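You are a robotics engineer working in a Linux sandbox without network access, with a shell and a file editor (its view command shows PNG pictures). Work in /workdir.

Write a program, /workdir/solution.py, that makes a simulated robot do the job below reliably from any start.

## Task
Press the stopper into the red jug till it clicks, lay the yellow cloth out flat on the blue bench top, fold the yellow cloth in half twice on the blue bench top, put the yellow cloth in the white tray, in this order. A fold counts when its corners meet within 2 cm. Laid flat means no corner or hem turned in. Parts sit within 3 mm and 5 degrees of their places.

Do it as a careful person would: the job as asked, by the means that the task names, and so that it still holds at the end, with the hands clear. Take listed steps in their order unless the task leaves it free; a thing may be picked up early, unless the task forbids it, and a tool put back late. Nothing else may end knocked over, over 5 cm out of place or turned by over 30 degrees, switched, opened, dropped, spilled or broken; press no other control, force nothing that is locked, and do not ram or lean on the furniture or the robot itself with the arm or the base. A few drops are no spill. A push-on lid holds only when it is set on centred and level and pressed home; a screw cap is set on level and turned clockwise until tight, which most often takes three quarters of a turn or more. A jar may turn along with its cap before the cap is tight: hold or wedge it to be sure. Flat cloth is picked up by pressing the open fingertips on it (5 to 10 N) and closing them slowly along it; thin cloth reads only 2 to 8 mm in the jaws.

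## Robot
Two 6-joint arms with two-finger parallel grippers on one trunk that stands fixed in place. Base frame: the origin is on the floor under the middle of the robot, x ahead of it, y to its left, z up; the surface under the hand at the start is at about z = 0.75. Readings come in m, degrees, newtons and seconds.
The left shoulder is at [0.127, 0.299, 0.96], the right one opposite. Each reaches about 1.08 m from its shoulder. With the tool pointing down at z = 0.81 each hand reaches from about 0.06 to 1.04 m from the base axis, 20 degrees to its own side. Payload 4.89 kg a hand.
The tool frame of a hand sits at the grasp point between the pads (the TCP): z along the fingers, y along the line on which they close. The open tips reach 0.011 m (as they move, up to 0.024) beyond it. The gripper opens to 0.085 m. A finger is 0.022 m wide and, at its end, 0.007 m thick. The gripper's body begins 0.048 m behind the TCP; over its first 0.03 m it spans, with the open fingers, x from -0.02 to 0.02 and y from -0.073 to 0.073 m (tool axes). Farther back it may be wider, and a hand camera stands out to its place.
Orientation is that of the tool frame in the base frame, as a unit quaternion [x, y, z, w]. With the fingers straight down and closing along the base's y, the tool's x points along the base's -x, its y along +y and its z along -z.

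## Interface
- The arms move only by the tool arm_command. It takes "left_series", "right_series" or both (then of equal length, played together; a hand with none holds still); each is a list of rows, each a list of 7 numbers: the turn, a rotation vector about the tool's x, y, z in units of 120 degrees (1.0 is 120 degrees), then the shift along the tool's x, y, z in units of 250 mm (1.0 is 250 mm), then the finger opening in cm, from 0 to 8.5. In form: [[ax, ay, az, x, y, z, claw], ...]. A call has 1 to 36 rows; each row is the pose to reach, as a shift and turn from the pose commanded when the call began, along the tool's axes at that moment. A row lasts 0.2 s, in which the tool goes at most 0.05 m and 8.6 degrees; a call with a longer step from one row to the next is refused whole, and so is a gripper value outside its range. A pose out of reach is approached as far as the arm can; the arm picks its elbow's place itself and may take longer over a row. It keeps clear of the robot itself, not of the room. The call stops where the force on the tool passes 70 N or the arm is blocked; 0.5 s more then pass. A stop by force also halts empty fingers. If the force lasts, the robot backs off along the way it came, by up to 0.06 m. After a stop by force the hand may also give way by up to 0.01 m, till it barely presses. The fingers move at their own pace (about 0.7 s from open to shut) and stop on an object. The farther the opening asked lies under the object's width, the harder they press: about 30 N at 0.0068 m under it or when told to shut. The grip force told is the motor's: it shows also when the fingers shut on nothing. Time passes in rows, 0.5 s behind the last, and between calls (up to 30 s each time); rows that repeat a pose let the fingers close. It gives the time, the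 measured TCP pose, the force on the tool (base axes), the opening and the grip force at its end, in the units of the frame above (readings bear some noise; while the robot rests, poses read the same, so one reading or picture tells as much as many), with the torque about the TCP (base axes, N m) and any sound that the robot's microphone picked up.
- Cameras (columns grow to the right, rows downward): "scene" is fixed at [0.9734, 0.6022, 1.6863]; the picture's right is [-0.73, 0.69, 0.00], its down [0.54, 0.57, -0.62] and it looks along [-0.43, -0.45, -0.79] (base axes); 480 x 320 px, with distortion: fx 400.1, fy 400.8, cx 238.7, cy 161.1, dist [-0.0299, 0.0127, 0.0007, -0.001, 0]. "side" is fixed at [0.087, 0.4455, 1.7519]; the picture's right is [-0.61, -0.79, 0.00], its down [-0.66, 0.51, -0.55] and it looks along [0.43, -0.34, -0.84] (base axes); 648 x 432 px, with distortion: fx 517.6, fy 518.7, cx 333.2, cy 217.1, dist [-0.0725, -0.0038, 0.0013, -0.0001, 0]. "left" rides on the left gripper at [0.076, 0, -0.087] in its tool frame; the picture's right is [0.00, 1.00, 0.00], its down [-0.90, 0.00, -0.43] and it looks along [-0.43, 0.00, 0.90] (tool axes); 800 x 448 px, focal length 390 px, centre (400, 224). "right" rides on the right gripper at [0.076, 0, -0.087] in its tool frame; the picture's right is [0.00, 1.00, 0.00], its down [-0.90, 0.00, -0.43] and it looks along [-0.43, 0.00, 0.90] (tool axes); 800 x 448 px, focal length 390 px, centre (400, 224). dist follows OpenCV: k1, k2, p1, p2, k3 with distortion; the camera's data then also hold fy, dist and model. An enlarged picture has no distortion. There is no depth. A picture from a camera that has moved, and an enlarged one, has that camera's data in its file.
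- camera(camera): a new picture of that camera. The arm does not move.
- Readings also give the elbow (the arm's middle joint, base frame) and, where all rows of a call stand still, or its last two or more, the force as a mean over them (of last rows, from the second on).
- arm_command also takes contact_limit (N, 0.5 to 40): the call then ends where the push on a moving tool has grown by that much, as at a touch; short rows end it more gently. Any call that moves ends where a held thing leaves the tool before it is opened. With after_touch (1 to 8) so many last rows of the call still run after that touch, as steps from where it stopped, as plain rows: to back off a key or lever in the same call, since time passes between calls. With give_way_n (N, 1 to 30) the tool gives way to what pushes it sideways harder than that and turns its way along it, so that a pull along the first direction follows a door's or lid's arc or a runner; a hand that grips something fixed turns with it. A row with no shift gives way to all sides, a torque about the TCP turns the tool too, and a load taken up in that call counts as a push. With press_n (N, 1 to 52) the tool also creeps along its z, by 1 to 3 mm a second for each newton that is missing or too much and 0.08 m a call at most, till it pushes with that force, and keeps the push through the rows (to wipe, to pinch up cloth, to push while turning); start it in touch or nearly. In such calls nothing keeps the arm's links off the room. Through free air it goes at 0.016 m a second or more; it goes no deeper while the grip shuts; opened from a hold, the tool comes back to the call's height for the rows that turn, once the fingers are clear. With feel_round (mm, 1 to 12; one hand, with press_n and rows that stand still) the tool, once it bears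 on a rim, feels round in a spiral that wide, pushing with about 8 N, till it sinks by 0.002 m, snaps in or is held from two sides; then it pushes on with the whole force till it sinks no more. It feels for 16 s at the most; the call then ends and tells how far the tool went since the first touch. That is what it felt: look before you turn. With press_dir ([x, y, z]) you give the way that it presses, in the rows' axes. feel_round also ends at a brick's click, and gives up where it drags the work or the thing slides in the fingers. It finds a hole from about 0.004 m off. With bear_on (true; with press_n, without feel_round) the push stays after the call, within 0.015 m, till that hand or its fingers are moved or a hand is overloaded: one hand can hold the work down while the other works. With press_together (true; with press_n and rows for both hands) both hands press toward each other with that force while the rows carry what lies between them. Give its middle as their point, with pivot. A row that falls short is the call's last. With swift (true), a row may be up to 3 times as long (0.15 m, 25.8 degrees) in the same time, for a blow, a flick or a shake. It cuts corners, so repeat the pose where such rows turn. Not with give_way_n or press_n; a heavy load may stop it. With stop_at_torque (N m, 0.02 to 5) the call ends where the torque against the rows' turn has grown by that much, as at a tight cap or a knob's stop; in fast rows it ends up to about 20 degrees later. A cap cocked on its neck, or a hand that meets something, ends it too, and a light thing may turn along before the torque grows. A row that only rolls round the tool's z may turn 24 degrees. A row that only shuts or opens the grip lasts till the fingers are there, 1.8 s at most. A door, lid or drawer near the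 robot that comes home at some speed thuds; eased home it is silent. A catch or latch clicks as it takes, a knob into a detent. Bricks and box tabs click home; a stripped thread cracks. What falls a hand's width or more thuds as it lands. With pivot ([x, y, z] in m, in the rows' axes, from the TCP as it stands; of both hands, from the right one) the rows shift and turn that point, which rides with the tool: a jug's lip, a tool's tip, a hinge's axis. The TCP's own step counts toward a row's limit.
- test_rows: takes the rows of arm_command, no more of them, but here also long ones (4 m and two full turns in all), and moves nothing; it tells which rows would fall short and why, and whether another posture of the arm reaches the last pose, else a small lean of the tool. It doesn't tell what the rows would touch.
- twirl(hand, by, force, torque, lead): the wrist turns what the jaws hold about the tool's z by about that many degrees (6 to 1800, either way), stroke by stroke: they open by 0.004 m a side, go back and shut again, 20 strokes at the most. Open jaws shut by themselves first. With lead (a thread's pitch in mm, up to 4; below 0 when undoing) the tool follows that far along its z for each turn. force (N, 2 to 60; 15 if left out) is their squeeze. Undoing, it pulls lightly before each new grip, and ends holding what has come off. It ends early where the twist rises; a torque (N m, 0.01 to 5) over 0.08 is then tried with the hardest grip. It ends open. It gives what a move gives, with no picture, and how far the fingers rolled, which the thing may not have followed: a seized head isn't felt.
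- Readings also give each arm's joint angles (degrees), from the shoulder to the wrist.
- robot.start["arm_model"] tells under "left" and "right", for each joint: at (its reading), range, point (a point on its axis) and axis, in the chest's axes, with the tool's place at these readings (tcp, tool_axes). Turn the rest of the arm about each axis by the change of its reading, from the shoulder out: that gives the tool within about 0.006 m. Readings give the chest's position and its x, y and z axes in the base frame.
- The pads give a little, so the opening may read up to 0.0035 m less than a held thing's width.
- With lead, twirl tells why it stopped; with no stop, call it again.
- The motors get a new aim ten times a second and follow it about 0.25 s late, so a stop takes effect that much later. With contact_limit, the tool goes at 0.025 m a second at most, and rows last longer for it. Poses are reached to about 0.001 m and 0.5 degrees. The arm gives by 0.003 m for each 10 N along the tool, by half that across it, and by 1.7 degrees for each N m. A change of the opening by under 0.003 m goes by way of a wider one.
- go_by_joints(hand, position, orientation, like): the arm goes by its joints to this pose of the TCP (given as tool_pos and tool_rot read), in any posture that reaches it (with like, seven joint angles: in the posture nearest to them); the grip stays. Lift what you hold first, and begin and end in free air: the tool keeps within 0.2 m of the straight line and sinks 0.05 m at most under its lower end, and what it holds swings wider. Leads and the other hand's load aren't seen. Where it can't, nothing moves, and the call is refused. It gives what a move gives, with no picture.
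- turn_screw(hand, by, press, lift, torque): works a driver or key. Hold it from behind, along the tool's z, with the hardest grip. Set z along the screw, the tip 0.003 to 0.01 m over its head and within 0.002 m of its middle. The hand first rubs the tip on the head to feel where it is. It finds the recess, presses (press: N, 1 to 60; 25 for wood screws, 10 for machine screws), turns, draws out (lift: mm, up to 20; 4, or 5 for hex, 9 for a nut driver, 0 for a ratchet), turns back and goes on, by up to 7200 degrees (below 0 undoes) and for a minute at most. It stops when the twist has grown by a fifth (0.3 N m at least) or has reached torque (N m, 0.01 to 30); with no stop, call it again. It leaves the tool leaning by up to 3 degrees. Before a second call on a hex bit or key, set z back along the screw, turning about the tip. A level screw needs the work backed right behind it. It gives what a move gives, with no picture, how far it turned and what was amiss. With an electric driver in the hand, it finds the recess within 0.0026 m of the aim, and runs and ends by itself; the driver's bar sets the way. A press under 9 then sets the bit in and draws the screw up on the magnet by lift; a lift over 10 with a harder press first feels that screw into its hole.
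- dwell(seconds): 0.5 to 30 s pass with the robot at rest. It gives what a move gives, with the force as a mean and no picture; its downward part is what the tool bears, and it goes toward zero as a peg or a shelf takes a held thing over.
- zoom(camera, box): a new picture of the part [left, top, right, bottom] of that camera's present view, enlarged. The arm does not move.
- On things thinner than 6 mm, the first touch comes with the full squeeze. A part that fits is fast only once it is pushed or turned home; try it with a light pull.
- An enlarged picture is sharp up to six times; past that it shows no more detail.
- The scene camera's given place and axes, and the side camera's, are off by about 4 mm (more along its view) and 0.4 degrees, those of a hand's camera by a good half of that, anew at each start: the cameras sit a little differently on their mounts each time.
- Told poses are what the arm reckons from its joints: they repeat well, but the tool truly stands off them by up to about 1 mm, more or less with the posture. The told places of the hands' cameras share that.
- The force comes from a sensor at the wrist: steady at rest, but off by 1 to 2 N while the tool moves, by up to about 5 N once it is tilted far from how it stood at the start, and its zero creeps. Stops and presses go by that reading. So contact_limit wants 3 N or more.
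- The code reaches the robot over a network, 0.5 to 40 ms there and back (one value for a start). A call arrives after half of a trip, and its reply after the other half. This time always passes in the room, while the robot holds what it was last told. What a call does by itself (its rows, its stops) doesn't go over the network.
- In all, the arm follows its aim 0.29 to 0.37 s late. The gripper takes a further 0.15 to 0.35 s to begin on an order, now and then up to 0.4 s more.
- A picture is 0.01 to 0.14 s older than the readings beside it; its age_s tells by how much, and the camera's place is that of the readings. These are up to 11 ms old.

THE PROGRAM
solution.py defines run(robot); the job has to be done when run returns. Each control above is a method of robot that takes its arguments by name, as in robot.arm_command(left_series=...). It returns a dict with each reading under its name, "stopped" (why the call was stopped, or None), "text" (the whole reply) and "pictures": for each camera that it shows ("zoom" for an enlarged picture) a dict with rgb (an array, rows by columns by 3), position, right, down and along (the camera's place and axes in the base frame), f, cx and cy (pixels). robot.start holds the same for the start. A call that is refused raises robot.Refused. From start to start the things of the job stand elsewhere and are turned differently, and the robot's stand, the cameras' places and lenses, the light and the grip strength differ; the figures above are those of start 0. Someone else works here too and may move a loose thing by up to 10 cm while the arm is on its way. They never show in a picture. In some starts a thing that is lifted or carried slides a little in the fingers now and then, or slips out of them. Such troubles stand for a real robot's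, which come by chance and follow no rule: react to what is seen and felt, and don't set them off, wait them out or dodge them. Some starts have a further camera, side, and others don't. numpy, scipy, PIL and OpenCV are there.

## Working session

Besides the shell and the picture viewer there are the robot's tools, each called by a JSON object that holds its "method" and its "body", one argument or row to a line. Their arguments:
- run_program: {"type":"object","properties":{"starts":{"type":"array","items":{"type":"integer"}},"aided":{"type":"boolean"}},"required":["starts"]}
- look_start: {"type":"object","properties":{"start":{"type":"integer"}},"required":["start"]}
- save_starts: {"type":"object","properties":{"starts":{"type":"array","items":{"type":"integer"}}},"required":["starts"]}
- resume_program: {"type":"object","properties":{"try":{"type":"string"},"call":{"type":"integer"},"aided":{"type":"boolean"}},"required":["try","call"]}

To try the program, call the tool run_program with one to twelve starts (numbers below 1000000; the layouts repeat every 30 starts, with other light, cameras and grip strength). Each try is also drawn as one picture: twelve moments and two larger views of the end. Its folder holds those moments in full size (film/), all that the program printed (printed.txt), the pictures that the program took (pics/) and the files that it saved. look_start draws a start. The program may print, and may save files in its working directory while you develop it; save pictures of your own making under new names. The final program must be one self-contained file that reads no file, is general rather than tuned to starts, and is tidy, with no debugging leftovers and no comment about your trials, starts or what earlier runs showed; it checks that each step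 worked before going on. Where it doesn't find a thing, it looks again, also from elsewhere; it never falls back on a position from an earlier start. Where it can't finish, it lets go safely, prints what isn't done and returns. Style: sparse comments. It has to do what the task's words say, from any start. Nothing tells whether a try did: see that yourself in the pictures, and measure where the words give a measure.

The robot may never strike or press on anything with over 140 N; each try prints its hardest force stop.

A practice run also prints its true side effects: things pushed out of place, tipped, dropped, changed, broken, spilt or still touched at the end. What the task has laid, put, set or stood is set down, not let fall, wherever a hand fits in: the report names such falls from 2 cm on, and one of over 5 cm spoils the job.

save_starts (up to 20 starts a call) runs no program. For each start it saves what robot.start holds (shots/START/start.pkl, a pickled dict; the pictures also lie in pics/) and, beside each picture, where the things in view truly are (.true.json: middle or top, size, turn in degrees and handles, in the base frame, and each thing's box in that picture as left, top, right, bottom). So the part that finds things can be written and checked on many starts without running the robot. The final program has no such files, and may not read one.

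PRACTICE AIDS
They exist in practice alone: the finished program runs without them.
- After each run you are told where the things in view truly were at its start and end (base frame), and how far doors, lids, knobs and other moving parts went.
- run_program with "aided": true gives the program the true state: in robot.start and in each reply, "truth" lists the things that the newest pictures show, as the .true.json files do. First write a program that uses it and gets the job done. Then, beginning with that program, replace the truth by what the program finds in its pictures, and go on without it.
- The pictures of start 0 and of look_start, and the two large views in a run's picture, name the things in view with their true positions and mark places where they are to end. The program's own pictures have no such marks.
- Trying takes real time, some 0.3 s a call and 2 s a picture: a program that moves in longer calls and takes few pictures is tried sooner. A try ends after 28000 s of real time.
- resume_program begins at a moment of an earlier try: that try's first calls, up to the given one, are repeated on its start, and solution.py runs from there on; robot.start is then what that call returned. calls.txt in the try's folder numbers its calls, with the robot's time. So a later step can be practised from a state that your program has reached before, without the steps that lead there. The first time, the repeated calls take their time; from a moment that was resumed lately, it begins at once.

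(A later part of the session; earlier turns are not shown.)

```bash
cd /workdir; cat src/body.py src/cloth.py
```

```text
class Failed(Exception):
    pass


class Unsafe(Failed):
    pass


class Body:
    """Motion in the base frame. A pose is (position, (yaw, pitch, roll), claw in cm)."""

    def __init__(self, robot):
        self.robot = robot
        self.now = robot.start
        self.claw = {h: 8.5 for h in HANDS}
        self.arms = {h: Arm(robot.start, h) for h in HANDS}
        self.bench = None
        self.tray = None
        self.jug = None
        self.handle = None
        self.clicked = False

    def pos(self, hand):
        return np.array(self.now[hand + "_tool_pos"], float)

    def rot(self, hand):
        return Rotation.from_quat(self.now[hand + "_tool_rot"])

    def gap(self, hand):
        return float(self.now[hand + "_finger_gap"])

    def force(self, hand):
        return np.array(self.now[hand + "_contact_force"], float)

    def joints(self, hand):
        return np.radians(self.now[hand + "_joint angles"])[self.arms[hand].keep]

    def attitude(self, hand):
        """Yaw, pitch and roll, with the yaw counted as the wrist has wound it."""
        a, q = angles(self.rot(hand)), np.degrees(self.joints(hand))
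        wound = (q[0] - q[5]) * self.arms[hand].axis[0, 2]
        a[0] = wound + wrap(a[0] - wound)
        return a

    def solve(self, hand, p, a):
        a, q = np.r_[a, 0, 0][:3], self.joints(hand)
        q[5] = q[0] - np.radians(a[0]) * self.arms[hand].axis[0, 2]
        return self.arms[hand].solve(p, down(*a), q)

    def call(self, name, **args):
        reply = getattr(self.robot, name)(**args)
        if "left_tool_pos" in reply:
            self.now = reply
        self.clicked |= "snap" in reply["text"]
        return reply

    def look(self, camera):
        return Cam(self.call("camera", camera=camera)["pictures"][camera], self.claw.get(camera))

    def zoom(self, camera, box):
        return Cam(self.call("zoom", camera=camera, box=[int(round(b)) for b in box])["pictures"]["zoom"])

    def rows(self, hand, poses):
        p0, r0 = self.pos(hand), self.rot(hand).inv()
        return [[*((r0 * down(*a)).as_rotvec(degrees=True) / 120).tolist(), *(r0.apply(p - p0) / 0.25).tolist(), float(c)]
                for p, a, c in poses]

    def play(self, tracks, **options):
        n = len(next(iter(tracks.values())))
        for i in range(0, n, 36):
            part = {h: t[i:i + 36] for h, t in tracks.items()}
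            reply = self.call("arm_command", **{h + "_series": self.rows(h, t) for h, t in part.items()}, **options)
            for h, t in part.items():
                self.claw[h] = t[-1][2]
            if reply["stopped"]:
                break
        return reply

    def plan(self, legs, step=0.042, turn=7.5):
        """Cuts legs, each {hand: pose} with None for 'as it is', into rows."""
        state = {h: (self.pos(h), self.attitude(h), self.claw[h]) for h in HANDS if any(h in leg for leg in legs)}
        tracks = {h: [] for h in state}
        for leg in legs:
            goal, n = {}, leg.get("rows", 1)
            for h, old in state.items():
                p, a, c = (o if v is None else v for o, v in zip(old, tuple(leg.get(h, ())) + (None,) * 3))
                goal[h] = (np.array(p, float), np.r_[a, 0, 0][:3].astype(float), c)
                n = max(n, norm(goal[h][0] - old[0]) / leg.get("step", step), norm(goal[h][1] - old[1]) / turn)
            n = int(np.ceil(n))
            for h, (p0, a0, c0) in state.items():
                p1, a1, c1 = goal[h]
                for t in np.arange(1, n + 1) / n:
                    tracks[h].append((p0 + (p1 - p0) * t, a0 + (a1 - a0) * t, c0 + (c1 - c0) * t if leg.get("ease") else c1))
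                tracks[h] += [tracks[h][-1]] * leg.get("rest", 0)
            state = goal
        return tracks

    def room(self, balls, near=None):
        """The least gap between these spheres and the walls or the jug."""
        p, r = balls[:, :3], balls[:, 3]
        gaps = [1.0]
        if self.bench is not None:
            gaps += [(p[:, 1] - r - self.bench[0, 1]).min() + 0.01, (self.bench[1, 0] - p[:, 0] - r).min() - 0.02]
        if self.tray is not None and near != "tray":
            middle, half, turn = self.tray[:3]
            out = np.abs(turned(p[:, :2] - middle, -turn)) - half
            out = np.where(out.max(1) > 0, norm(np.maximum(out, 0)), np.maximum(-out.max(1) - 0.006, 0))
            gaps.append((np.hypot(out, np.maximum(p[:, 2] - TRAY_RIM, 0)) - r).min() - 0.004)
        if self.jug is not None and near != "jug":
            posts = [(self.jug, 0.037, JUG_TOP - 0.07), (self.jug, 0.028, JUG_TOP - 0.025)]
            if self.handle is None:
                posts += [(self.jug, 0.065, JUG_TOP - 0.065)]
            else:
                posts += [(self.jug + d * heading(self.handle), 0.016, JUG_TOP - 0.03) for d in (0.047, -0.03)]
            for xy, radius, top in posts:
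                gaps.append((np.hypot(norm(p[:, :2] - xy), np.maximum(p[:, 2] - top, 0)) - radius - r).min())
        return min(gaps)

    def safe(self, tracks, near=None, margin=0.006):
        """Whether all rows are in reach and clear of the walls, the jug and the other arm."""
        q = {h: self.joints(h) for h in HANDS}
        balls = {h: self.arms[h].spheres(q[h], self.claw[h]) for h in HANDS}

        def gap():
            a, b = balls.values()
            between = (norm(a[:, None, :3] - b[None, :, :3]) - a[:, None, 3] - b[None, :, 3]).min()
            return min(between - 0.01, *(self.room(balls[h], near) for h in tracks))

        least = min(margin, gap() - 0.002)
        for row in zip(*tracks.values()):
            for h, (p, a, claw) in zip(tracks, row):
                q[h] = self.arms[h].solve(p, down(*a), q[h])
                if q[h] is None:
                    self.why = ("reach", h, p, a)
                    return False
                balls[h] = self.arms[h].spheres(q[h], claw)
            if gap() < least:
                self.why = ("gap", gap(), [self.room(balls[h], near) for h in tracks], row)
                return False
        return True

    def go(self, *legs, step=0.042, turn=7.5, near=None, **options):
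        tracks = self.plan(legs, step, turn)
        if not self.safe(tracks, near):
            raise Unsafe("no clear way for the arm", self.why)
        return self.play(tracks, **options)

    def move(self, hand, p=None, a=None, claw=None, rows=1, rest=0, **options):
        return self.go({hand: (p, a, claw), "rows": rows, "rest": rest}, **options)

    def within_reach(self, hand, p, a):
        """The point, drawn toward the shoulder as far as the arm needs."""
        arm, p = self.arms[hand], np.array(p, float)
        for _ in range(30):
            q = self.solve(hand, p, a)
            if q is not None and q[2] > np.radians(20):
                break
            p[:2] += 0.012 * unit(arm.point[0, :2] - p[:2])
        return p

    def route(self, goals, then=(), floor=BENCH_Z + 0.11):
        """Legs that bring the hands to their goals over whatever stands between, or None."""
        for height in (floor, JUG_TOP + 0.05, JUG_TOP + 0.11):
            for turn_late in (False, True):
                rise, cross = {}, {}
                for h, (p, a, claw) in goals.items():
                    here, now = self.pos(h), self.attitude(h)
                    a = now if a is None else a
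                    if here[2] < height - 0.005 and (norm(here[:2] - p[:2]) > 0.02 or abs(now[0] - np.ravel(a)[0]) > 10):
                        rise[h] = (self.within_reach(h, at(here, height), now),)
                        cross[h] = (self.within_reach(h, at(p, max(height, p[2])), a), None if turn_late else a, claw)
                    elif here[2] >= height - 0.005:
                        cross[h] = (self.within_reach(h, at(p, max(height, p[2])), a), None if turn_late else a, claw)
                legs = [leg for leg in (rise, cross) if leg] + [dict(goals, rest=1)]
                if self.safe(self.plan(legs + list(then))):
                    return legs
        return None

    def travel(self, goals, **options):
        legs = self.route(goals, **options)
        if legs is None:
            raise Unsafe("no clear way for the arm", self.why)
        return self.go(*legs)


TOUCH_Z = BENCH_Z + 0.025
JAWS = 4.0
WIDE = 8.5
SIGN = {"left": 1, "right": -1}
AHEAD = np.array([1.0, 0.0])


def touch_z(jaws):
    """The height of the tool when fingertips this far apart rest on the bench."""
    return TOUCH_Z - 0.011 * (jaws / 8.5) ** 2


class ClothHands(JugWork):
    """Ways to see, pinch, hang and slide the cloth."""

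    def __init__(self, robot):
        super().__init__(robot)
        self.cloth = None

    def choose_site(self):
        self.edge = self.bench[0, 0]
        self.tray_side = self.tray[0][1] + self.tray[1].max()
        self.site = np.array([max(self.edge + 0.045, 0.5) + SIDE / 2, max(self.tray_side + 0.26, -0.02)])

    def view(self, middle, hand="left", half=0.32, z=1.2):
        other = HANDS[hand == "left"]
        p = self.within_reach(hand, at(middle + [-0.29 * (z - BENCH_Z), 0.02 * SIGN[hand]], z), 0)
        self.travel({hand: (p, (0, 0, 0), 8.5), other: self.aside(other)})
        cams = [self.look(hand)]
        shape = Outline(cams, middle, half, self.bench)
        for pitch in (16, -16):
            if not shape.found or ((shape.points[shape.cut, 0] - p[0] - 0.05) * pitch > 0).any():
                leg = {hand: (self.within_reach(hand, p + [0.0016 * pitch, 0, 0.0017 * pitch], (0, pitch)), (0, pitch)), "rest": 1}
                if self.safe(self.plan([leg])):
                    self.go(leg)
                    cams.append(self.look(hand))
                    shape = Outline(cams, middle, half, self.bench)
        self.log("view", shape.area / SIDE ** 2, shape.found and (shape.whole, shape.middle))
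        save(f"view{self.ncall:03d}", cams)
        return shape

    def see_cloth(self, hand="left"):
        def anywhere(cam):
            shape = Outline(cam, self.bench.mean(0), (self.bench[1] - self.bench[0]) / 2, self.bench, 0.002)
            return shape.middle if shape.area > 0.006 else None

        for again in (True, True, False):
            if self.cloth is None:
                self.cloth, self.views = self.search(anywhere, "yellow cloth"), []
            shape = self.view(self.cloth, hand)
            off = norm(shape.middle - self.cloth) if shape.found else 1
            self.cloth = shape.middle if shape.found else None
            if shape.found and (off < (0.09 if shape.whole else 0.03) or not again):
                return shape
        raise Failed("the yellow cloth was not found")

    def best_yaw(self, hand, axis, turn=0.0):
        """Of the yaws that close the fingers along this axis, the one that suits the wrist now and after the turn."""
        best = -35 * SIGN[hand]
        options = wrap(bearing(axis) - 90, 180) + np.array([-180, 0, 180])
        return min(options, key=lambda y: abs(y + turn - best) + 3 * max(abs(y - best) - 120, 0))

    def closer(self, hand, grip):
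        """The grip, set right by a look from just above it; None if the cloth is not there."""
        cam = self.look(hand)
        save(f"hover{self.ncall:03d}{hand}", cam)
        shape = Outline(cam.centre_on_fingers(), grip["edge"], 0.08, self.bench, 0.0005)
        if not shape.found or norm(shape.nearest(grip["edge"]) - grip["edge"]) > 0.02:
            self.log("not there", hand)
            return None
        if "out" in grip:
            near = shape.points[norm(shape.points - grip["edge"]) < 0.028] - grip["edge"]
            self.log("spine off", np.median(near @ grip["out"]))
            xy = grip["xy"] + np.median(near @ grip["out"]) * grip["out"]
            if "beside" in grip:
                axis = heading(grip["yaw"] + 90)
                off = shape.stripe(xy, axis, -grip["out"])
                self.log("stripe", hand, off, grip["beside"] @ axis)
                if off is not None:
                    xy = xy + axis * off + grip["beside"]
            return dict(grip, xy=xy)
        if "hem" in grip:
            tips = [i for i in shape.tips() if norm(shape.points[i] - grip["edge"]) < 0.015]
            if tips:
                new = shape.grip(max(tips, key=shape.cornerness), grip["hem"], True)
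                if norm(new["xy"] - grip["xy"]) < 0.015:
                    return dict(grip, xy=new["xy"])
        return grip

    def holding(self, hands):
        return [h for h in hands if self.gap(h) > 0.0009]

    def hover(self, grips, jaws=JAWS):
        return {h: (at(g["xy"], TOUCH_Z + 0.07), (g["yaw"], 0, g.get("roll", 0)), jaws) for h, g in grips.items()}

    def lower(self, grips, jaws=JAWS):
        return [{h: (at(g["xy"], TOUCH_Z + 0.03),) for h, g in grips.items()},
                {"step": 0.012, **{h: (at(g["xy"], touch_z(jaws) + 0.007),) for h, g in grips.items()}}]

    def gather(self, grips, jaws, press):
        """Presses the open fingertips on the cloth and closes them along it."""
        settle = [{"rows": 4, **{h: () for h in grips}}]
        for claw in np.linspace(jaws, 0, 2 if jaws <= JAWS else 5)[1:]:
            self.go(*settle, {"rows": 2, "ease": True, **{h: (None, None, claw) for h in grips}}, press_n=press)
            settle = []

    def pinch(self, grips, jaws=JAWS, press=9):
        """Pinches the cloth up at these places; lets go again unless every hand has it."""
        self.travel(self.hover(grips, jaws))
        fine = {h: self.closer(h, g) for h, g in grips.items()}
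        if None in fine.values():
            return False
        grips = fine if self.safe(self.plan(self.lower(fine, jaws))) else grips
        self.go(*self.lower(grips, jaws))
        self.gather(grips, jaws, press)
        for _ in range(2):
            stuck = {h: g for h, g in grips.items() if self.gap(h) > 0.007 and self.now[h + "_gripper_force"] > 20}
            if stuck and jaws == WIDE:
                self.log("REP stuck", [self.gap(h) for h in grips])
                self.go({"rows": 4, **{h: (self.pos(h) + 0.002 * UP, None, 5.0) for h in stuck}})
                self.go(self.lower(stuck, 5.0)[1])
                self.gather(stuck, 5.0, press)
        weak = []
        for less in (6, 3):
            if any(self.now[h + "_gripper_force"] < 5 for h in grips):
                weak.append([self.gap(h) for h in grips])
                self.go({h: (None, None, 0.55 if self.gap(h) < 0.004 and less < 6 else 0.0) for h in grips},
                        {"rows": 2, **{h: (None, None, 0.0) for h in grips}}, press_n=less)
        self.log("pinched", [(self.gap(h), self.now[h + "_gripper_force"]) for h in grips], weak)
        self.go({"step": 0.015, **{h: (self.pos(h) + 0.04 * UP,) for h in grips}})
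        self.log("lifted", [(self.gap(h), self.now[h + "_gripper_force"]) for h in grips], self.now["stopped"])
        if len(self.holding(grips)) == len(grips):
            return True
        self.go({"step": 0.015, **{h: (at(g["xy"], TOUCH_Z + 0.005),) for h, g in grips.items()}})
        self.release(grips)
        return False

    def release(self, hands, jaws=JAWS, near=None):
        self.go({h: (None, None, jaws) for h in hands}, near=near)
        self.go({"step": 0.02, **{h: (self.pos(h) - self.rot(h).apply([0, 0, 0.06]),) for h in hands}}, near=near)

    def carry(self, *legs, **options):
        """Goes on to the last leg's end also if the cloth slips from a hand on the way."""
        if self.go(*legs, **options)["stopped"]:
            self.log("stopped", self.now["stopped"])
            self.go(legs[-1], **options)

    def drape(self, grips, middle, along, way, drop, height=0.03):
        """Legs that hang the cloth between both hands, and a function for those that lay it down along the way."""
        line = grips["left"]["xy"] - grips["right"]["xy"]
        mid, turn = grips["right"]["xy"] + line / 2, wrap(bearing(along) - bearing(line))
        width = norm(line) - 0.01
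        end = middle + way * (drop / 2 - 0.01)
        hang, top = end - way * (drop + 0.055), TOUCH_Z + drop + 0.028
        final = {h: g["yaw"] + turn + g.get("twist", 0) for h, g in grips.items()}
        pitch = 30 * np.clip((hang[0] + abs(along[0]) * width / 2 + 0.4 * (top - 1.1) - 0.7) / 0.15, 0, 1)
        rise = []
        for t in (0.25, 0.5, 0.75, 1):
            c, half = mid + (hang - mid) * t * t, turned(unit(line), turn * t) * width / 2
            z = TOUCH_Z + 0.04 + (top - TOUCH_Z - 0.04) * min(1, 1.4 * t)
            rise.append({h: (at(c + s * half, z), (grips[h]["yaw"] + (final[h] - grips[h]["yaw"]) * t, pitch * min(1, 1.6 * t)))
                         for h, s in SIGN.items()})

        def lay(width, shift=0.0):
            def both(xy, z, pitch):
                return {h: (at(xy + along * (s * width / 2 + shift), z), (final[h], pitch)) for h, s in SIGN.items()}

            last = 150 * max(end[0] - 0.84, 0)
            return [both(hang, top, pitch), both(end - 0.015 * way, TOUCH_Z + max(height, 0.025), last),
                    dict(both(end, TOUCH_Z + height, last), step=0.012)]

        return rise, lay, width

    def can_drape(self, grips, rise, legs, jaws=JAWS):
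        shut = {h: (None, None, 0.0) for h in grips}
        leave = {h: (legs[-1][h][0] + [0.01, 0, 0.07], None, JAWS) for h in grips}
        return self.route(self.hover(grips, jaws), self.lower(grips, jaws) + [shut] + rise + legs + [leave])

    def stretch(self, widest=0.43):
        """Draws the hands apart till the cloth is taut; how far apart they then are."""
        line = self.pos("left") - self.pos("right")
        extra = unit(line) * (widest - norm(line)) / 2
        legs = {h: (self.pos(h) + s * extra,) for h, s in SIGN.items()}
        tension = (self.force("right") - self.force("left")) @ unit(line) / 2
        if len(self.holding(HANDS)) == 2 and tension < 2 and norm(line) < widest and self.safe(self.plan([legs])):
            self.go(legs, step=0.005, contact_limit=3)
        self.log("taut", norm(self.pos("left") - self.pos("right")))
        return norm(self.pos("left") - self.pos("right"))

    def rub(self, strokes, jaws, press=4):
        """Presses the fingertips on the cloth and slides them through these strokes, each a list of {hand: (xy, yaw)}."""
        def pose(step, lift):
            return {h: (at(xy, lift[h] + touch_z(jaws[h])), yaw, jaws[h]) for h, (xy, yaw) in step.items()}

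        first, last = strokes[0][0], strokes[-1][-1]
        level = {z: dict.fromkeys(first, z) for z in (0, 0.004, 0.05)}
        sketch = [pose(step, level[0]) for stroke in strokes for step in stroke[::3] + stroke[-1:]]
        legs = self.route(pose(first, level[0.05]), sketch + [pose(last, level[0.05])])
        if legs is None:
            return False
        self.go(*legs)
        self.go(pose(first, level[0.004]), step=0.012)
        self.go({"rows": 4, **{h: () for h in first}}, press_n=press)
        for stroke in strokes:
            for i in range(0, len(stroke), 30):
                lift = {h: self.pos(h)[2] - touch_z(jaws[h]) for h in first}
                self.play(self.plan([pose(step, lift) for step in stroke[i:i + 30]]), press_n=press)
            self.log("rubbed", self.now["stopped"])
        self.go({h: (self.pos(h) + 0.05 * UP,) for h in first}, step=0.02)
        return True

    def slide(self, stations, radius):
        """Slides the cloth under both hands. A station is the point between them and the bearing from right to left."""
        strokes = []
        for (c0, a0), (c1, a1) in zip(stations, stations[1:]):
            n = int(np.ceil(max(abs(a1 - a0) / 4, norm(c1 - c0) / 0.012, 1)))
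            path = [(c0 + (c1 - c0) * t, a0 + (a1 - a0) * t) for t in np.linspace(0, 1, n + 1)]
            strokes.append([{h: (c + s * radius * heading(a), a - 90 - 90 * s) for h, s in SIGN.items()} for c, a in path])
        return self.rub(strokes, dict.fromkeys(HANDS, 6.0))
```

```bash
cd /workdir; cat src/flat.py src/e12.py src/e2.py src/dbg.py
```

```text
class Spreading(ClothHands):
    """Gets the cloth flat: hangs it from its corners till it is roughly open, then tidies it on the bench."""

    def __init__(self, robot):
        super().__init__(robot)
        self.chance = np.random.default_rng(0)
        self.hints, self.trailing = [], None

    def trail(self, shape):
        """Lifts the cloth by one tip and draws it out along the bench."""
        rated = {i: -0.3 for i in np.flatnonzero(shape.angle(0.03) < 178)[::15]}
        rated.update({i: shape.cornerness(i) for i in shape.tips()})
        order = sorted(rated, key=lambda i: rated[i] + self.chance.uniform(0, 0.2), reverse=True)
        for i, hand in ((i, h) for i in order for h in HANDS):
            inward, side = shape.inward(i), SIGN[hand]
            grip = dict(edge=shape.points[i], xy=shape.points[i] + 0.033 * inward, yaw=self.best_yaw(hand, inward))
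            end = self.within_reach(hand, at(self.site + [-0.02, -0.13 * side], TOUCH_Z + 0.06), 0)
            start = self.within_reach(hand, at(end[:2] + [0, 0.45 if hand == "left" else -0.3], 1.19), 0)
            legs = [{hand: (self.within_reach(hand, at(grip["xy"], 1.1), grip["yaw"]),)}, {hand: (start, 0)},
                    {hand: (at(end, TOUCH_Z + 0.006),), "step": 0.03}]
            other = HANDS[hand == "left"]
            way = self.route({other: self.aside(other), **self.hover({hand: grip})}, self.lower({hand: grip}) + legs)
            if way:
                break
        else:
            return False
        self.log("trail", hand, grip["xy"], rated[i])
        self.go(*way)
        if not self.pinch({hand: grip}):
            return False
        self.carry(*legs)
        self.release([hand])
        self.hints, self.trailing, self.cloth = [(end[:2], rated[i])], np.array([0.0, side]), self.site
        return True

    def pairs(self, shape, doubt):
        """Pairs of outline points, the likeliest neighbouring corners first."""
        tips = shape.tips()
        rated = {i: -0.1 for i in np.flatnonzero(shape.angle(0.03) < 178)[::12] if not shape.cut[i]}
        rated.update({i: shape.cornerness(i) for i in tips})
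        if len(tips):
            for xy, sure in self.hints:
                i = min(tips, key=lambda i: norm(shape.points[i] - xy))
                if norm(shape.points[i] - xy) < 0.06:
                    rated[i] = 0.7 * max(rated[i], sure)
            if self.trailing is not None:
                i = max(tips, key=lambda i: shape.points[i] @ self.trailing)
                rated[i] = max(rated[i], 0.7)
        pairs = []
        luck = {i: self.chance.uniform(0, doubt) for i in rated}
        for i, j in ((i, j) for i in rated for j in rated if i < j):
            d = norm(shape.points[i] - shape.points[j])
            fresh = 0 if self.trailing is None else ((shape.points[i] + shape.points[j]) / 2 - shape.middle) @ self.trailing
            if 0.15 < d < 0.48:
                fit = 4 * max(SIDE - 0.02 - d, 0) + min(30 * max(d - SIDE - 0.02, 0), 1.5)
                pairs.append((rated[i] + rated[j] + rated[i] * rated[j] - fit + luck[i] + luck[j]
                              + fresh * (8 if shape.area > 0.7 * SIDE ** 2 else 2), i, j))
        return [(i, j, rated[i], rated[j]) if shape.points[i, 1] > shape.points[j, 1] else (j, i, rated[j], rated[i])
                for _, i, j in sorted(pairs, reverse=True)]

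    def spread(self, shape, doubt):
        """Hangs the cloth from two corners and lays it down so that the held hem is not turned over."""
        for i, j, *sure in self.pairs(shape, doubt)[:30]:
            line = unit(shape.points[i] - shape.points[j])
            grips = {"left": shape.grip(i, -line), "right": shape.grip(j, line)}
            turn = wrap(90 - bearing(grips["left"]["xy"] - grips["right"]["xy"]))
            lies = 0
            for h, g in grips.items():
                g["twist"] = wrap(-turn - bearing(g["axis"]), 180) * (1 if "hem" in g else 0.5)
                g["yaw"] = self.best_yaw(h, g["axis"], turn + g["twist"])
                lies += turned(g["axis"], turn)[0] * (2 if "hem" in g else 1)
            way = -AHEAD if lies > 0 else AHEAD
            rise, lay, width = self.drape(grips, self.site + 0.025 * way, heading(90), way, SIDE - CELL)
            if self.can_drape(grips, rise, lay(width)):
                break
        else:
            return False
        self.log("spread", way, shape.points[i], shape.points[j], np.round(sure, 2), ["hem" in g for g in grips.values()])
        if not self.pinch(grips):
            return False
        self.carry(*rise[:-1], dict(rise[-1], rest=3))
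        taut = self.stretch() - 0.008
        legs = lay(taut, max(0, self.tray_side + 0.08 + taut / 2 - self.site[1]))
        self.carry(*(legs if self.safe(self.plan(legs)) else lay(width)), step=0.03)
        self.hints = [(self.pos(h)[:2] + 0.03 * way, c) for h, c in zip(HANDS, sure)]
        self.trailing, self.cloth = -way, self.site
        self.log("laid", [(self.gap(h), self.now[h + "_gripper_force"]) for h in grips])
        self.release(HANDS)
        return True

    def smooth(self, shape, way, length=0.065):
        """Presses on the two corners that lie this way and slides the cloth along, which draws out what is tucked under behind."""
        side = max(shape.sides(), key=lambda s: s.out @ way)
        along = turned(side.out, 90) * np.sign(side.out[0])
        middle = side.middle - 0.045 * side.out
        radius = min(shape.reach(middle, along), shape.reach(middle, -along)) - 0.03
        self.log("smooth", side.out, radius)
        return radius > 0.07 and self.slide([(middle, bearing(along)), (middle + length * side.out, bearing(along))], radius)

    def swivel(self, shape, turn):
        """Turns the cloth on the bench and brings it just clear of the front edge."""
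        middle = shape.quad().mean(0)
        goal = np.array([max(self.edge + 0.035 - turned(shape.points - middle, turn)[:, 0].min(), 0.6), self.site[1]])
        self.log("swivel", turn)
        for line in 90 - turn / 2 + np.array([0, 15, -15]):
            radius = min(shape.reach(middle, heading(line)), shape.reach(middle, -heading(line)), 0.18) - 0.035
            if radius > 0.07 and self.slide([(middle, line), (goal, line + turn)], radius):
                self.cloth = goal
                return True
        return False

    def comb(self, shape, side, over=0.1):
        """Slides this side out over the bench's front edge and back, so that what is tucked in there falls open."""
        along = turned(side.out, -90)
        middle, line = side.middle - (over + 0.05) * side.out, bearing(along)
        middle = middle + along * (shape.reach(middle, along) - shape.reach(middle, -along)) / 2
        radius = min(shape.reach(middle, along) - 0.035, 0.13)
        hidden = SIDE - min(s.length for s in shape.sides() if abs(s.out @ side.out) < 0.5)
        ready = np.array([self.edge + over + 0.09, self.site[1]])
        back = ready + np.clip(hidden, 0.02, 0.08) * AHEAD
        self.log("comb", side.out, radius)
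        if radius > 0.07 and self.slide([(middle, line), (ready, 90), (ready - 0.14 * AHEAD, 90), (back, 90)], radius):
            self.cloth = back
            return True
        return False

    def widen(self, shape, k):
        """Presses near both ends of the short side k and draws the hands apart, which pulls out a ridge."""
        side, opposite = shape.sides()[k], shape.sides()[k - 2]
        middle = side.middle - side.out * (0.15 if opposite.length < side.length + 0.008 else 0.07)
        for line in sorted(bearing(side.out) + np.array([90, -90]), key=lambda a: abs(wrap(a - 90))):
            line = 90 + wrap(line - 90)
            ends = {h: middle + s * heading(line) * (shape.reach(middle, s * heading(line)) - 0.025) for h, s in SIGN.items()}
            stroke = [{h: (ends[h] + s * d * heading(line), line - 90 - 90 * s) for h, s in SIGN.items()}
                      for d in np.linspace(0, (SIDE - side.length) / 2, 5)]
            if self.rub([stroke], dict.fromkeys(HANDS, WIDE), 3):
                self.log("widen", line, side.length)
                return True
        return False

    def iron(self, shape, corner):
        """Presses the fingertips by a cupped corner and opens them along its diagonal."""
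        inward, tip = unit(shape.middle - corner), shape.nearest(corner)
        xy = tip + inward * max(norm(tip - corner) + 0.015, 0.035)
        for hand in HANDS[::1 if corner[1] > shape.middle[1] else -1]:
            other, touch = HANDS[hand == "left"], {hand: (at(xy, touch_z(1.0) + 0.004),), "step": 0.012}
            way = self.route({hand: (at(xy, TOUCH_Z + 0.05), self.best_yaw(hand, inward), 1.0), other: self.aside(other)},
                             [touch, {hand: (None, None, 5.5)}])
            if way:
                self.log("iron", corner)
                self.go(*way, touch)
                self.go({"rows": 4, hand: ()}, {"rows": 4, "ease": True, hand: (None, None, 5.5)}, press_n=4)
                self.move(hand, self.pos(hand) + 0.05 * UP, step=0.02)
                return True
        return False

    def tidy(self, shape):
        """Works on one flaw after another; the cloth's outline once it is flat, else None."""
        wound, target, tried = 0.0, None, []

        def times(work, way):
            return sum(w == work and abs(wrap(bearing(way) - wound - d)) < 40 for w, d in tried)

        def note(work, way):
            tried.append((work, bearing(way) - wound))

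        if self.trailing is not None and self.trailing[0] and self.smooth(shape, self.trailing):
            shape = self.see_cloth()
        self.hints, self.trailing = [], None
        for _ in range(20):
            if shape.area < 0.6 * SIDE ** 2:
                return None
            sides = shape.sides()
            flaws = [max(s.ragged + 0.005, shape.tucked(s) + 0.003, s.missing, sides[k - 3].missing, SIDE - 0.05 - sides[k - 1].length)
                     for k, s in enumerate(sides)]
            rough = [k for k in range(4) if flaws[k] > 0.016 and times("comb", sides[k].out) < 2]
            cupped = [s.start for k, s in enumerate(sides) if times("iron", s.start - shape.middle) < 1
                      and shape.sharpness(s.start) < 0.45 and s.missing < 0.03
                      and (s.missing < 0.016 or times("comb", s.out) + times("comb", sides[k - 1].out))]
            short = [k for k, s in enumerate(sides) if s.length < SIDE - 0.014 and not times("widen", s.out)]
            self.log("flat?", *(f"{bearing(s.out):.0f}:{s.length * 1000:.0f} r{s.ragged * 1000:.0f} t{shape.tucked(s) * 1000:.0f} |m{s.missing * 1000:.0f} q{shape.sharpness(s.start):.1f}|" for s in sides))
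            if target is None and rough and all(norm(shape.nearest(c) - c) < 0.016 for c in cupped):
                k = max(rough, key=lambda k: flaws[k] * 0.3 ** times("comb", sides[k].out) * (1 - 0.1 * sides[k].out[0]))
                target = bearing(sides[k].out) - wound
            if target is not None:
                side = max(sides, key=lambda s: s.out @ heading(target + wound))
                turn = wrap(180 - bearing(side.out))
                if abs(turn) <= 40:
                    note("comb", side.out)
                    wound, target = wound + turn * self.comb(shape, side), None
                elif self.swivel(shape, np.clip(turn, -90, 90)):
                    wound += np.clip(turn, -90, 90)
                else:
                    return None
            elif not inside(shape.points, self.bench, 0.008).all():
                self.swivel(shape, 0)
            elif cupped:
                if self.iron(shape, cupped[0]):
                    note("iron", cupped[0] - shape.middle)
                else:
                    wound += 90 * self.swivel(shape, 90)
            elif short:
                k = min(short, key=lambda k: sides[k].length)
                if self.widen(shape, k):
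                    note("widen", sides[k].out)
                else:
                    wound += 90 * self.swivel(shape, 90)
            else:
                return shape if shape.whole and max(flaws) <= 0.016 and min(s.length for s in sides) > SIDE - 0.022 else None
            shape = self.see_cloth()
        return None

    def lay_flat(self, tries=25):
        best, doubt = 0, 0.1
        for _ in range(tries):
            try:
                shape = self.see_cloth()
                if shape.area > 0.68 * SIDE ** 2:
                    shape = self.tidy(shape)
                    if shape:
                        return shape
                    shape, best = self.see_cloth(), 0
                doubt = 0.1 if shape.area > best + 0.05 * SIDE ** 2 else min(doubt + 0.2, 0.9)
                best = max(0.95 * best, shape.area)
                heaped = shape.area < 0.4 * SIDE ** 2 and (self.trailing is None or doubt > 0.6 and self.trailing[0])
                if heaped and self.trail(shape) or self.spread(shape, doubt):
                    continue
                self.log("no spread")
                if shape.area < 0.5 * SIDE ** 2 and doubt > 0.4:
                    self.trail(self.see_cloth())
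            except Unsafe as e:
                self.log("UNSAFE", e)
                self.let_go()
        raise Failed("the cloth could not be laid flat")

    def let_go(self):
        """Lowers what the hands hold onto the bench and draws them back."""
        hands = [h for h in self.holding(HANDS) if self.claw[h] < 1]
        if hands:
            self.play(self.plan([{h: (at(self.pos(h), TOUCH_Z + 0.02), self.attitude(h)[0]) for h in hands}], 0.03), contact_limit=10)
        self.play(self.plan([{h: (None, None, max(self.claw[h], JAWS)) for h in HANDS},
                             {h: (at(self.pos(h), max(self.pos(h)[2], TOUCH_Z + 0.08)),) for h in HANDS}], 0.03))

import glob as _glob
exec(open("/workdir/exp.py").read())
def run_no():
    return max([BASE] + [int(d.split("/")[-1][:3]) for d in _glob.glob("/workdir/runs/*") if _glob.glob(d + "/log.txt") and "ENDED" in open(d + "/log.txt").read()]) + 1
@guarded
def run(robot):
    n = run_no()
    P = dict(phi=45, jaws=2.5, deep=0.012, clear=0.0005, lift=0.11, open=2.5, away=0.03, follow=0.0, aside=0.0, end=35); P.update(QUEUE[n])
    b = setup(robot, LAYOUT, JUG)
    try:
        b.log("REP", n, QUEUE[n])
        b.claw = dict(left=8.5, right=8.5)
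        b.tray = (np.array(TRAY), np.array([.12, .12]), 0.0, True)
        b.spine = heading(-90)
        shape = Outline([b.look("right")], corners(b)[:, :2].mean(0) + [0, -0.08], 0.32, b.bench)
        report(b, "before")
        side, middle, way = b.spine_of(shape), b.tray[0], heading(-90)
        edge = side.middle + P["aside"] * turned(side.out, 90)
        if P.get("draw"):
            C = corners(b)[:, :2]; lat = turned(side.out, 90); lat = lat * np.sign((C.mean(0) - shape.middle) @ lat)
            far = max(shape.sides(), key=lambda s: -s.out @ side.out)
            tip = far.middle + lat * (far.length / 2 - P["inset"]); tip = tip + far.out * ((shape.nearest(tip) - tip) @ far.out)
            w0, w1 = P["draw"]
            grip = dict(xy=tip - far.out * (P["fence"] + w0 / 200), yaw=b.best_yaw("right", far.out), roll=0)
            b.travel(b.hover({"right": grip}, w0)); b.go(*b.lower({"right": grip}, w0))
            b.go({"rows": 4, "right": ()}, press_n=P["press"])
            save(f"zoom{b.ncall:03d}", b.zoom("right", [220, 150, 580, 420]))
            b.go({"rows": 4, "ease": True, "right": (b.pos("right") + at(far.out, 0) * (w0 - w1) / 200, None, w1)}, press_n=P["press"])
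            save(f"zoom{b.ncall:03d}", b.zoom("right", [220, 150, 580, 420]))
            b.go({"right": (b.pos("right") + 0.08 * UP,)}, step=0.02)
            save(f"zoom{b.ncall:03d}", b.zoom("right", [220, 90, 580, 360])); report(b, "drawn")
            return
        if P["away"]:
            b.spin(shape, way, shape.quad().mean(0) - P["away"] * way); edge = edge - P["away"] * way
        yaw = b.best_yaw("right", side.out)
        grip = dict(edge=edge, out=side.out, xy=edge, yaw=yaw)
        b.travel(b.hover({"right": grip}, 4.5))
        edge = b.closer("right", grip)["xy"]
        phi, w = P["phi"], P["jaws"]
        def pose(xy, z, w, phi=phi):
            r = down(yaw, 0, phi)
            return (at(xy, BENCH_Z + z + 0.007 * np.sin(np.radians(phi))) + r.apply([0, w / 200, -0.0245 + 0.012 * (w / 8.5) ** 2]), (yaw, 0, phi), w)
        pic = lambda: save(f"zoom{b.ncall:03d}g{b.gap('right')}", b.zoom("right", [280, 210, 520, 390]))
        b.go({"right": pose(edge + 0.015 * way, 0.04, w)}, {"right": pose(edge + 0.012 * way, 0.006, w), "step": 0.012}, {"right": pose(edge + 0.012 * way, P["clear"], w), "rest": 1})
        b.go({"right": pose(edge - P["deep"] * way, P["clear"], w), "step": 0.006, "rest": 1})
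        p0 = b.pos("right"); p1 = pose(edge - P["deep"] * way, P["clear"], 0)[0]
        for t in (0.5, 1):
            b.go({"rows": 3, "ease": True, "right": (p0 + (p1 - p0) * t * P["follow"], None, w * (1 - t))})
        b.go({"rows": 2, "right": (None, None, 0.0)})
        b.log("REP pinched", b.gap("right"), b.now["right_gripper_force"])
        b.go({"step": 0.015, "right": (b.pos("right") + 0.04 * UP,)})
        b.log("REP up", b.gap("right"), b.now["stopped"])
        if b.now["stopped"]:
            b.look("right"); report(b, "MISSED"); return
        m = middle + P["aside"] * turned(way, 90)
        b.carry({"right": pose(edge + 0.02 * way, P["lift"] - 0.025, 0, 20)}, step=0.02, near="tray")
        b.snap("lift", 0.13); b.look("right"); report(b, "lifted %s" % b.gap("right"))
        for d, z, a in ((-0.06, 0.115, 10), (0.0, 0.1, 10), (0.03, 0.09, 10), (0.055, 0.06, 10), (0.064, 0.04, 10)):
            b.carry({"right": pose(m + d * way, z - 0.025, 0, a)}, step=0.02, near="tray")
            b.look("right"); report(b, "at %s" % d)
        b.log("REP in tray", b.gap("right"))
        b.release(["right"], P["open"], "tray")
        b.travel({"right": (at(middle + [-0.02, 0], BENCH_Z + 0.2), 0, 8.5)})
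        save("closetray", b.look("right")); report(b, "tray")
    finally:
        b.log("ENDED")

@guarded
def run(robot):
    b = Job(robot)
    b.overview()
    b.log("bench", b.bench, b.tray)
    b.stopper_jug()
    b.log("STOPPERED")
    b.park_jug()
    b.log("PARKED")
    try:
        b.do_cloth()
        b.log("STOWED")
    except Failed as e:
        b.log("FAILED", e)
    b.return_jug()
    b.log("DONE")

import time as _time, pickle as _pickle, json as _json
_T0 = _time.time()
def truth(reply, name):
    for x in reply.get("truth") or []:
        if x["name"] == name: return x
def save(name, cams):
    one = lambda cam: dict(rgb=cam.rgb, position=cam.pos, right=cam.R[0], down=cam.R[1], along=cam.R[2], f=cam.K[0,0], fy=cam.K[1,1], cx=cam.K[0,2], cy=cam.K[1,2], dist=cam.dist, jaws=cam.jaws)
    _pickle.dump([one(c) for c in cams] if isinstance(cams, list) else one(cams), open(name + ".pkl", "wb"))
np.set_printoptions(precision=4, suppress=True, linewidth=200)
def _log(self, *a):
    with open("log.txt", "a") as f:
        print(f"[{self.now['time']:.1f} {_time.time()-_T0:.0f}s c{self.ncall}]", *a, file=f)
Body.log = _log
Body.ncall = 0
_call = Body.call
def _call2(self, name, **args):
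    r = _call(self, name, **args)
    self.ncall += 1
    extra = [l for l in r["text"].split("\n") if not l.startswith(("left_", "right_", "chest", "time", "left joints", "right joints"))]
    with open("log.txt", "a") as f:
        if name in ("camera", "zoom"):
            print(f"      c{self.ncall} {name} {args}", file=f)
        else:
            hs = [h for h in HANDS if h + "_series" in args]
            print(f"      c{self.ncall} t{r['time']:.1f}", {k: v for k, v in args.items() if "series" not in k}, *[f"{h[0]}:{len(args[h+'_series'])} p{self.pos(h)} a{angles(self.rot(h)).round(0)} f{self.force(h)} g{self.gap(h)} {r[h+'_gripper_force']}" for h in hs], [e[:170] for e in extra] or "", file=f)
    if r.get("truth"):
        with open("truth.jsonl", "a") as f: print(_json.dumps(dict(call=self.ncall, name=name, truth=r["truth"])), file=f)
    return r
Body.call = _call2
def guarded(f):
    def run(robot):
        import traceback
        try: f(robot)
        except Exception:
            open("log.txt", "a").write(traceback.format_exc()); print("EXC")
    return run
def resumed(robot, layout):
    st = _pickle.load(open(f"/workdir/shots/{layout}/start.pkl", "rb"))
    class R:
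        start = st
        Refused = robot.Refused
        def __getattr__(self, k): return getattr(robot, k)
    b = Job(R())
    b.now = robot.start
    b.claw = {h: min(round(b.gap(h) * 100, 1), 8.5) if b.gap(h) > 0.01 else 0.0 for h in HANDS}
    return b

def corners(b):
    t = truth(b.now, "yellow cloth")
    return np.array(t["own_corners"]) if t else np.zeros((4, 3))
def _snap(b, name, half=0.2):
    p = (b.pos("left") + b.pos("right")) / 2 - 0.07 * UP if norm(b.pos("left") - b.pos("right")) < 0.4 else min((b.pos(h) for h in HANDS), key=lambda p: p[2]) - 0.05 * UP
    cam = Cam(b.robot.start["pictures"]["scene"]); u, v = cam.project(p); r = cam.K[0, 0] * half / norm(p - cam.pos)
    box = [max(u - r, 0), max(v - r * .8, 0), min(u + r, cam.w), min(v + r * .8, cam.h)]
    if box[2] - box[0] > 20 and box[3] - box[1] > 20: save(f"zoom{b.ncall:03d}{name}", b.zoom("scene", box))
    b.log(name, "spread", spread_mm(b), corners(b).ravel(), [b.pos(h) for h in HANDS], [b.gap(h) for h in HANDS])
Body.snap = _snap
def setup(robot, layout, jug):
    b = resumed(robot, layout)
    T = {}
    import glob
    for f in glob.glob(f'/workdir/shots/{layout}/pics/*.true.json'):
        for t in _json.load(open(f))['things']: T[t['name']] = t
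    c = np.array(T['blue bench top']['top'][:2]); b.bench = np.array([c - [.345, .605], c + [.345, .605]])
    b.tray = (c + [-.13, -.32], np.array([.115, .115]), 0.0, True); b.jug = np.array(jug); b.stoppered = True
    b.choose_site(); b.cloth = b.site
    return b

def spread_mm(b):
    C = corners(b); return round(1000 * norm(C[:, None] - C[None]).max())

def report(b, name, way=None):
    C = corners(b); way = b.spine if way is None else way
    D = C[:, :2] - C[:, :2].mean(0)
    b.log("REP", name, "spread", spread_mm(b), " ".join(f"({-d @ way * 1000:+.0f},{d @ turned(way, 90) * 1000:+.0f},z{(c[2] - .75) * 1000:.0f})" for d, c in zip(D, C)))

def hung(b, name):
    b.look("scene"); C = corners(b); L, R = b.pos("left"), b.pos("right"); u = unit((L - R)[:2]); m = (L + R) / 2
    b.log("REP", name, " ".join(f"({(c - m)[:2] @ turned(u, -90) * 1000:+.0f},{(c - m)[:2] @ u * 1000:+.0f},z{(c[2] - m[2]) * 1000:.0f})" for c in C), f"w{norm(L - R) * 1000:.0f}", b.force("left").round(1))

def sides_true(b, name):
    C = corners(b); b.log("REP", name, (1000 * norm(C - np.roll(C, -1, 0))).round(), (1000 * C[:, 2] - 750).round(), truth(b.now, "yellow cloth")["lies_open"])

def corner_zooms(b, name, ks=range(4)):
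    cam = b.look("left"); C = corners(b); sides_true(b, name)
    for k in ks:
        u, v = cam.project(C[k] + 0.02 * unit(C.mean(0) - C[k])); u, v = np.clip(u, 45, 755), np.clip(v, 36, 412)
        save(f"zoom{b.ncall:03d}{name}c{k}", b.zoom("left", [u - 45, v - 36, u + 45, v + 36]))

def closeups(b, shape, name, hand="left"):
    try:
        b.travel({hand: (at(shape.middle + [-0.02, 0], BENCH_Z + 0.2), 0, 8.5)})
        save(f"close{b.ncall + 1:03d}{name}", b.look(hand)); report(b, name)
    except Unsafe: pass
```

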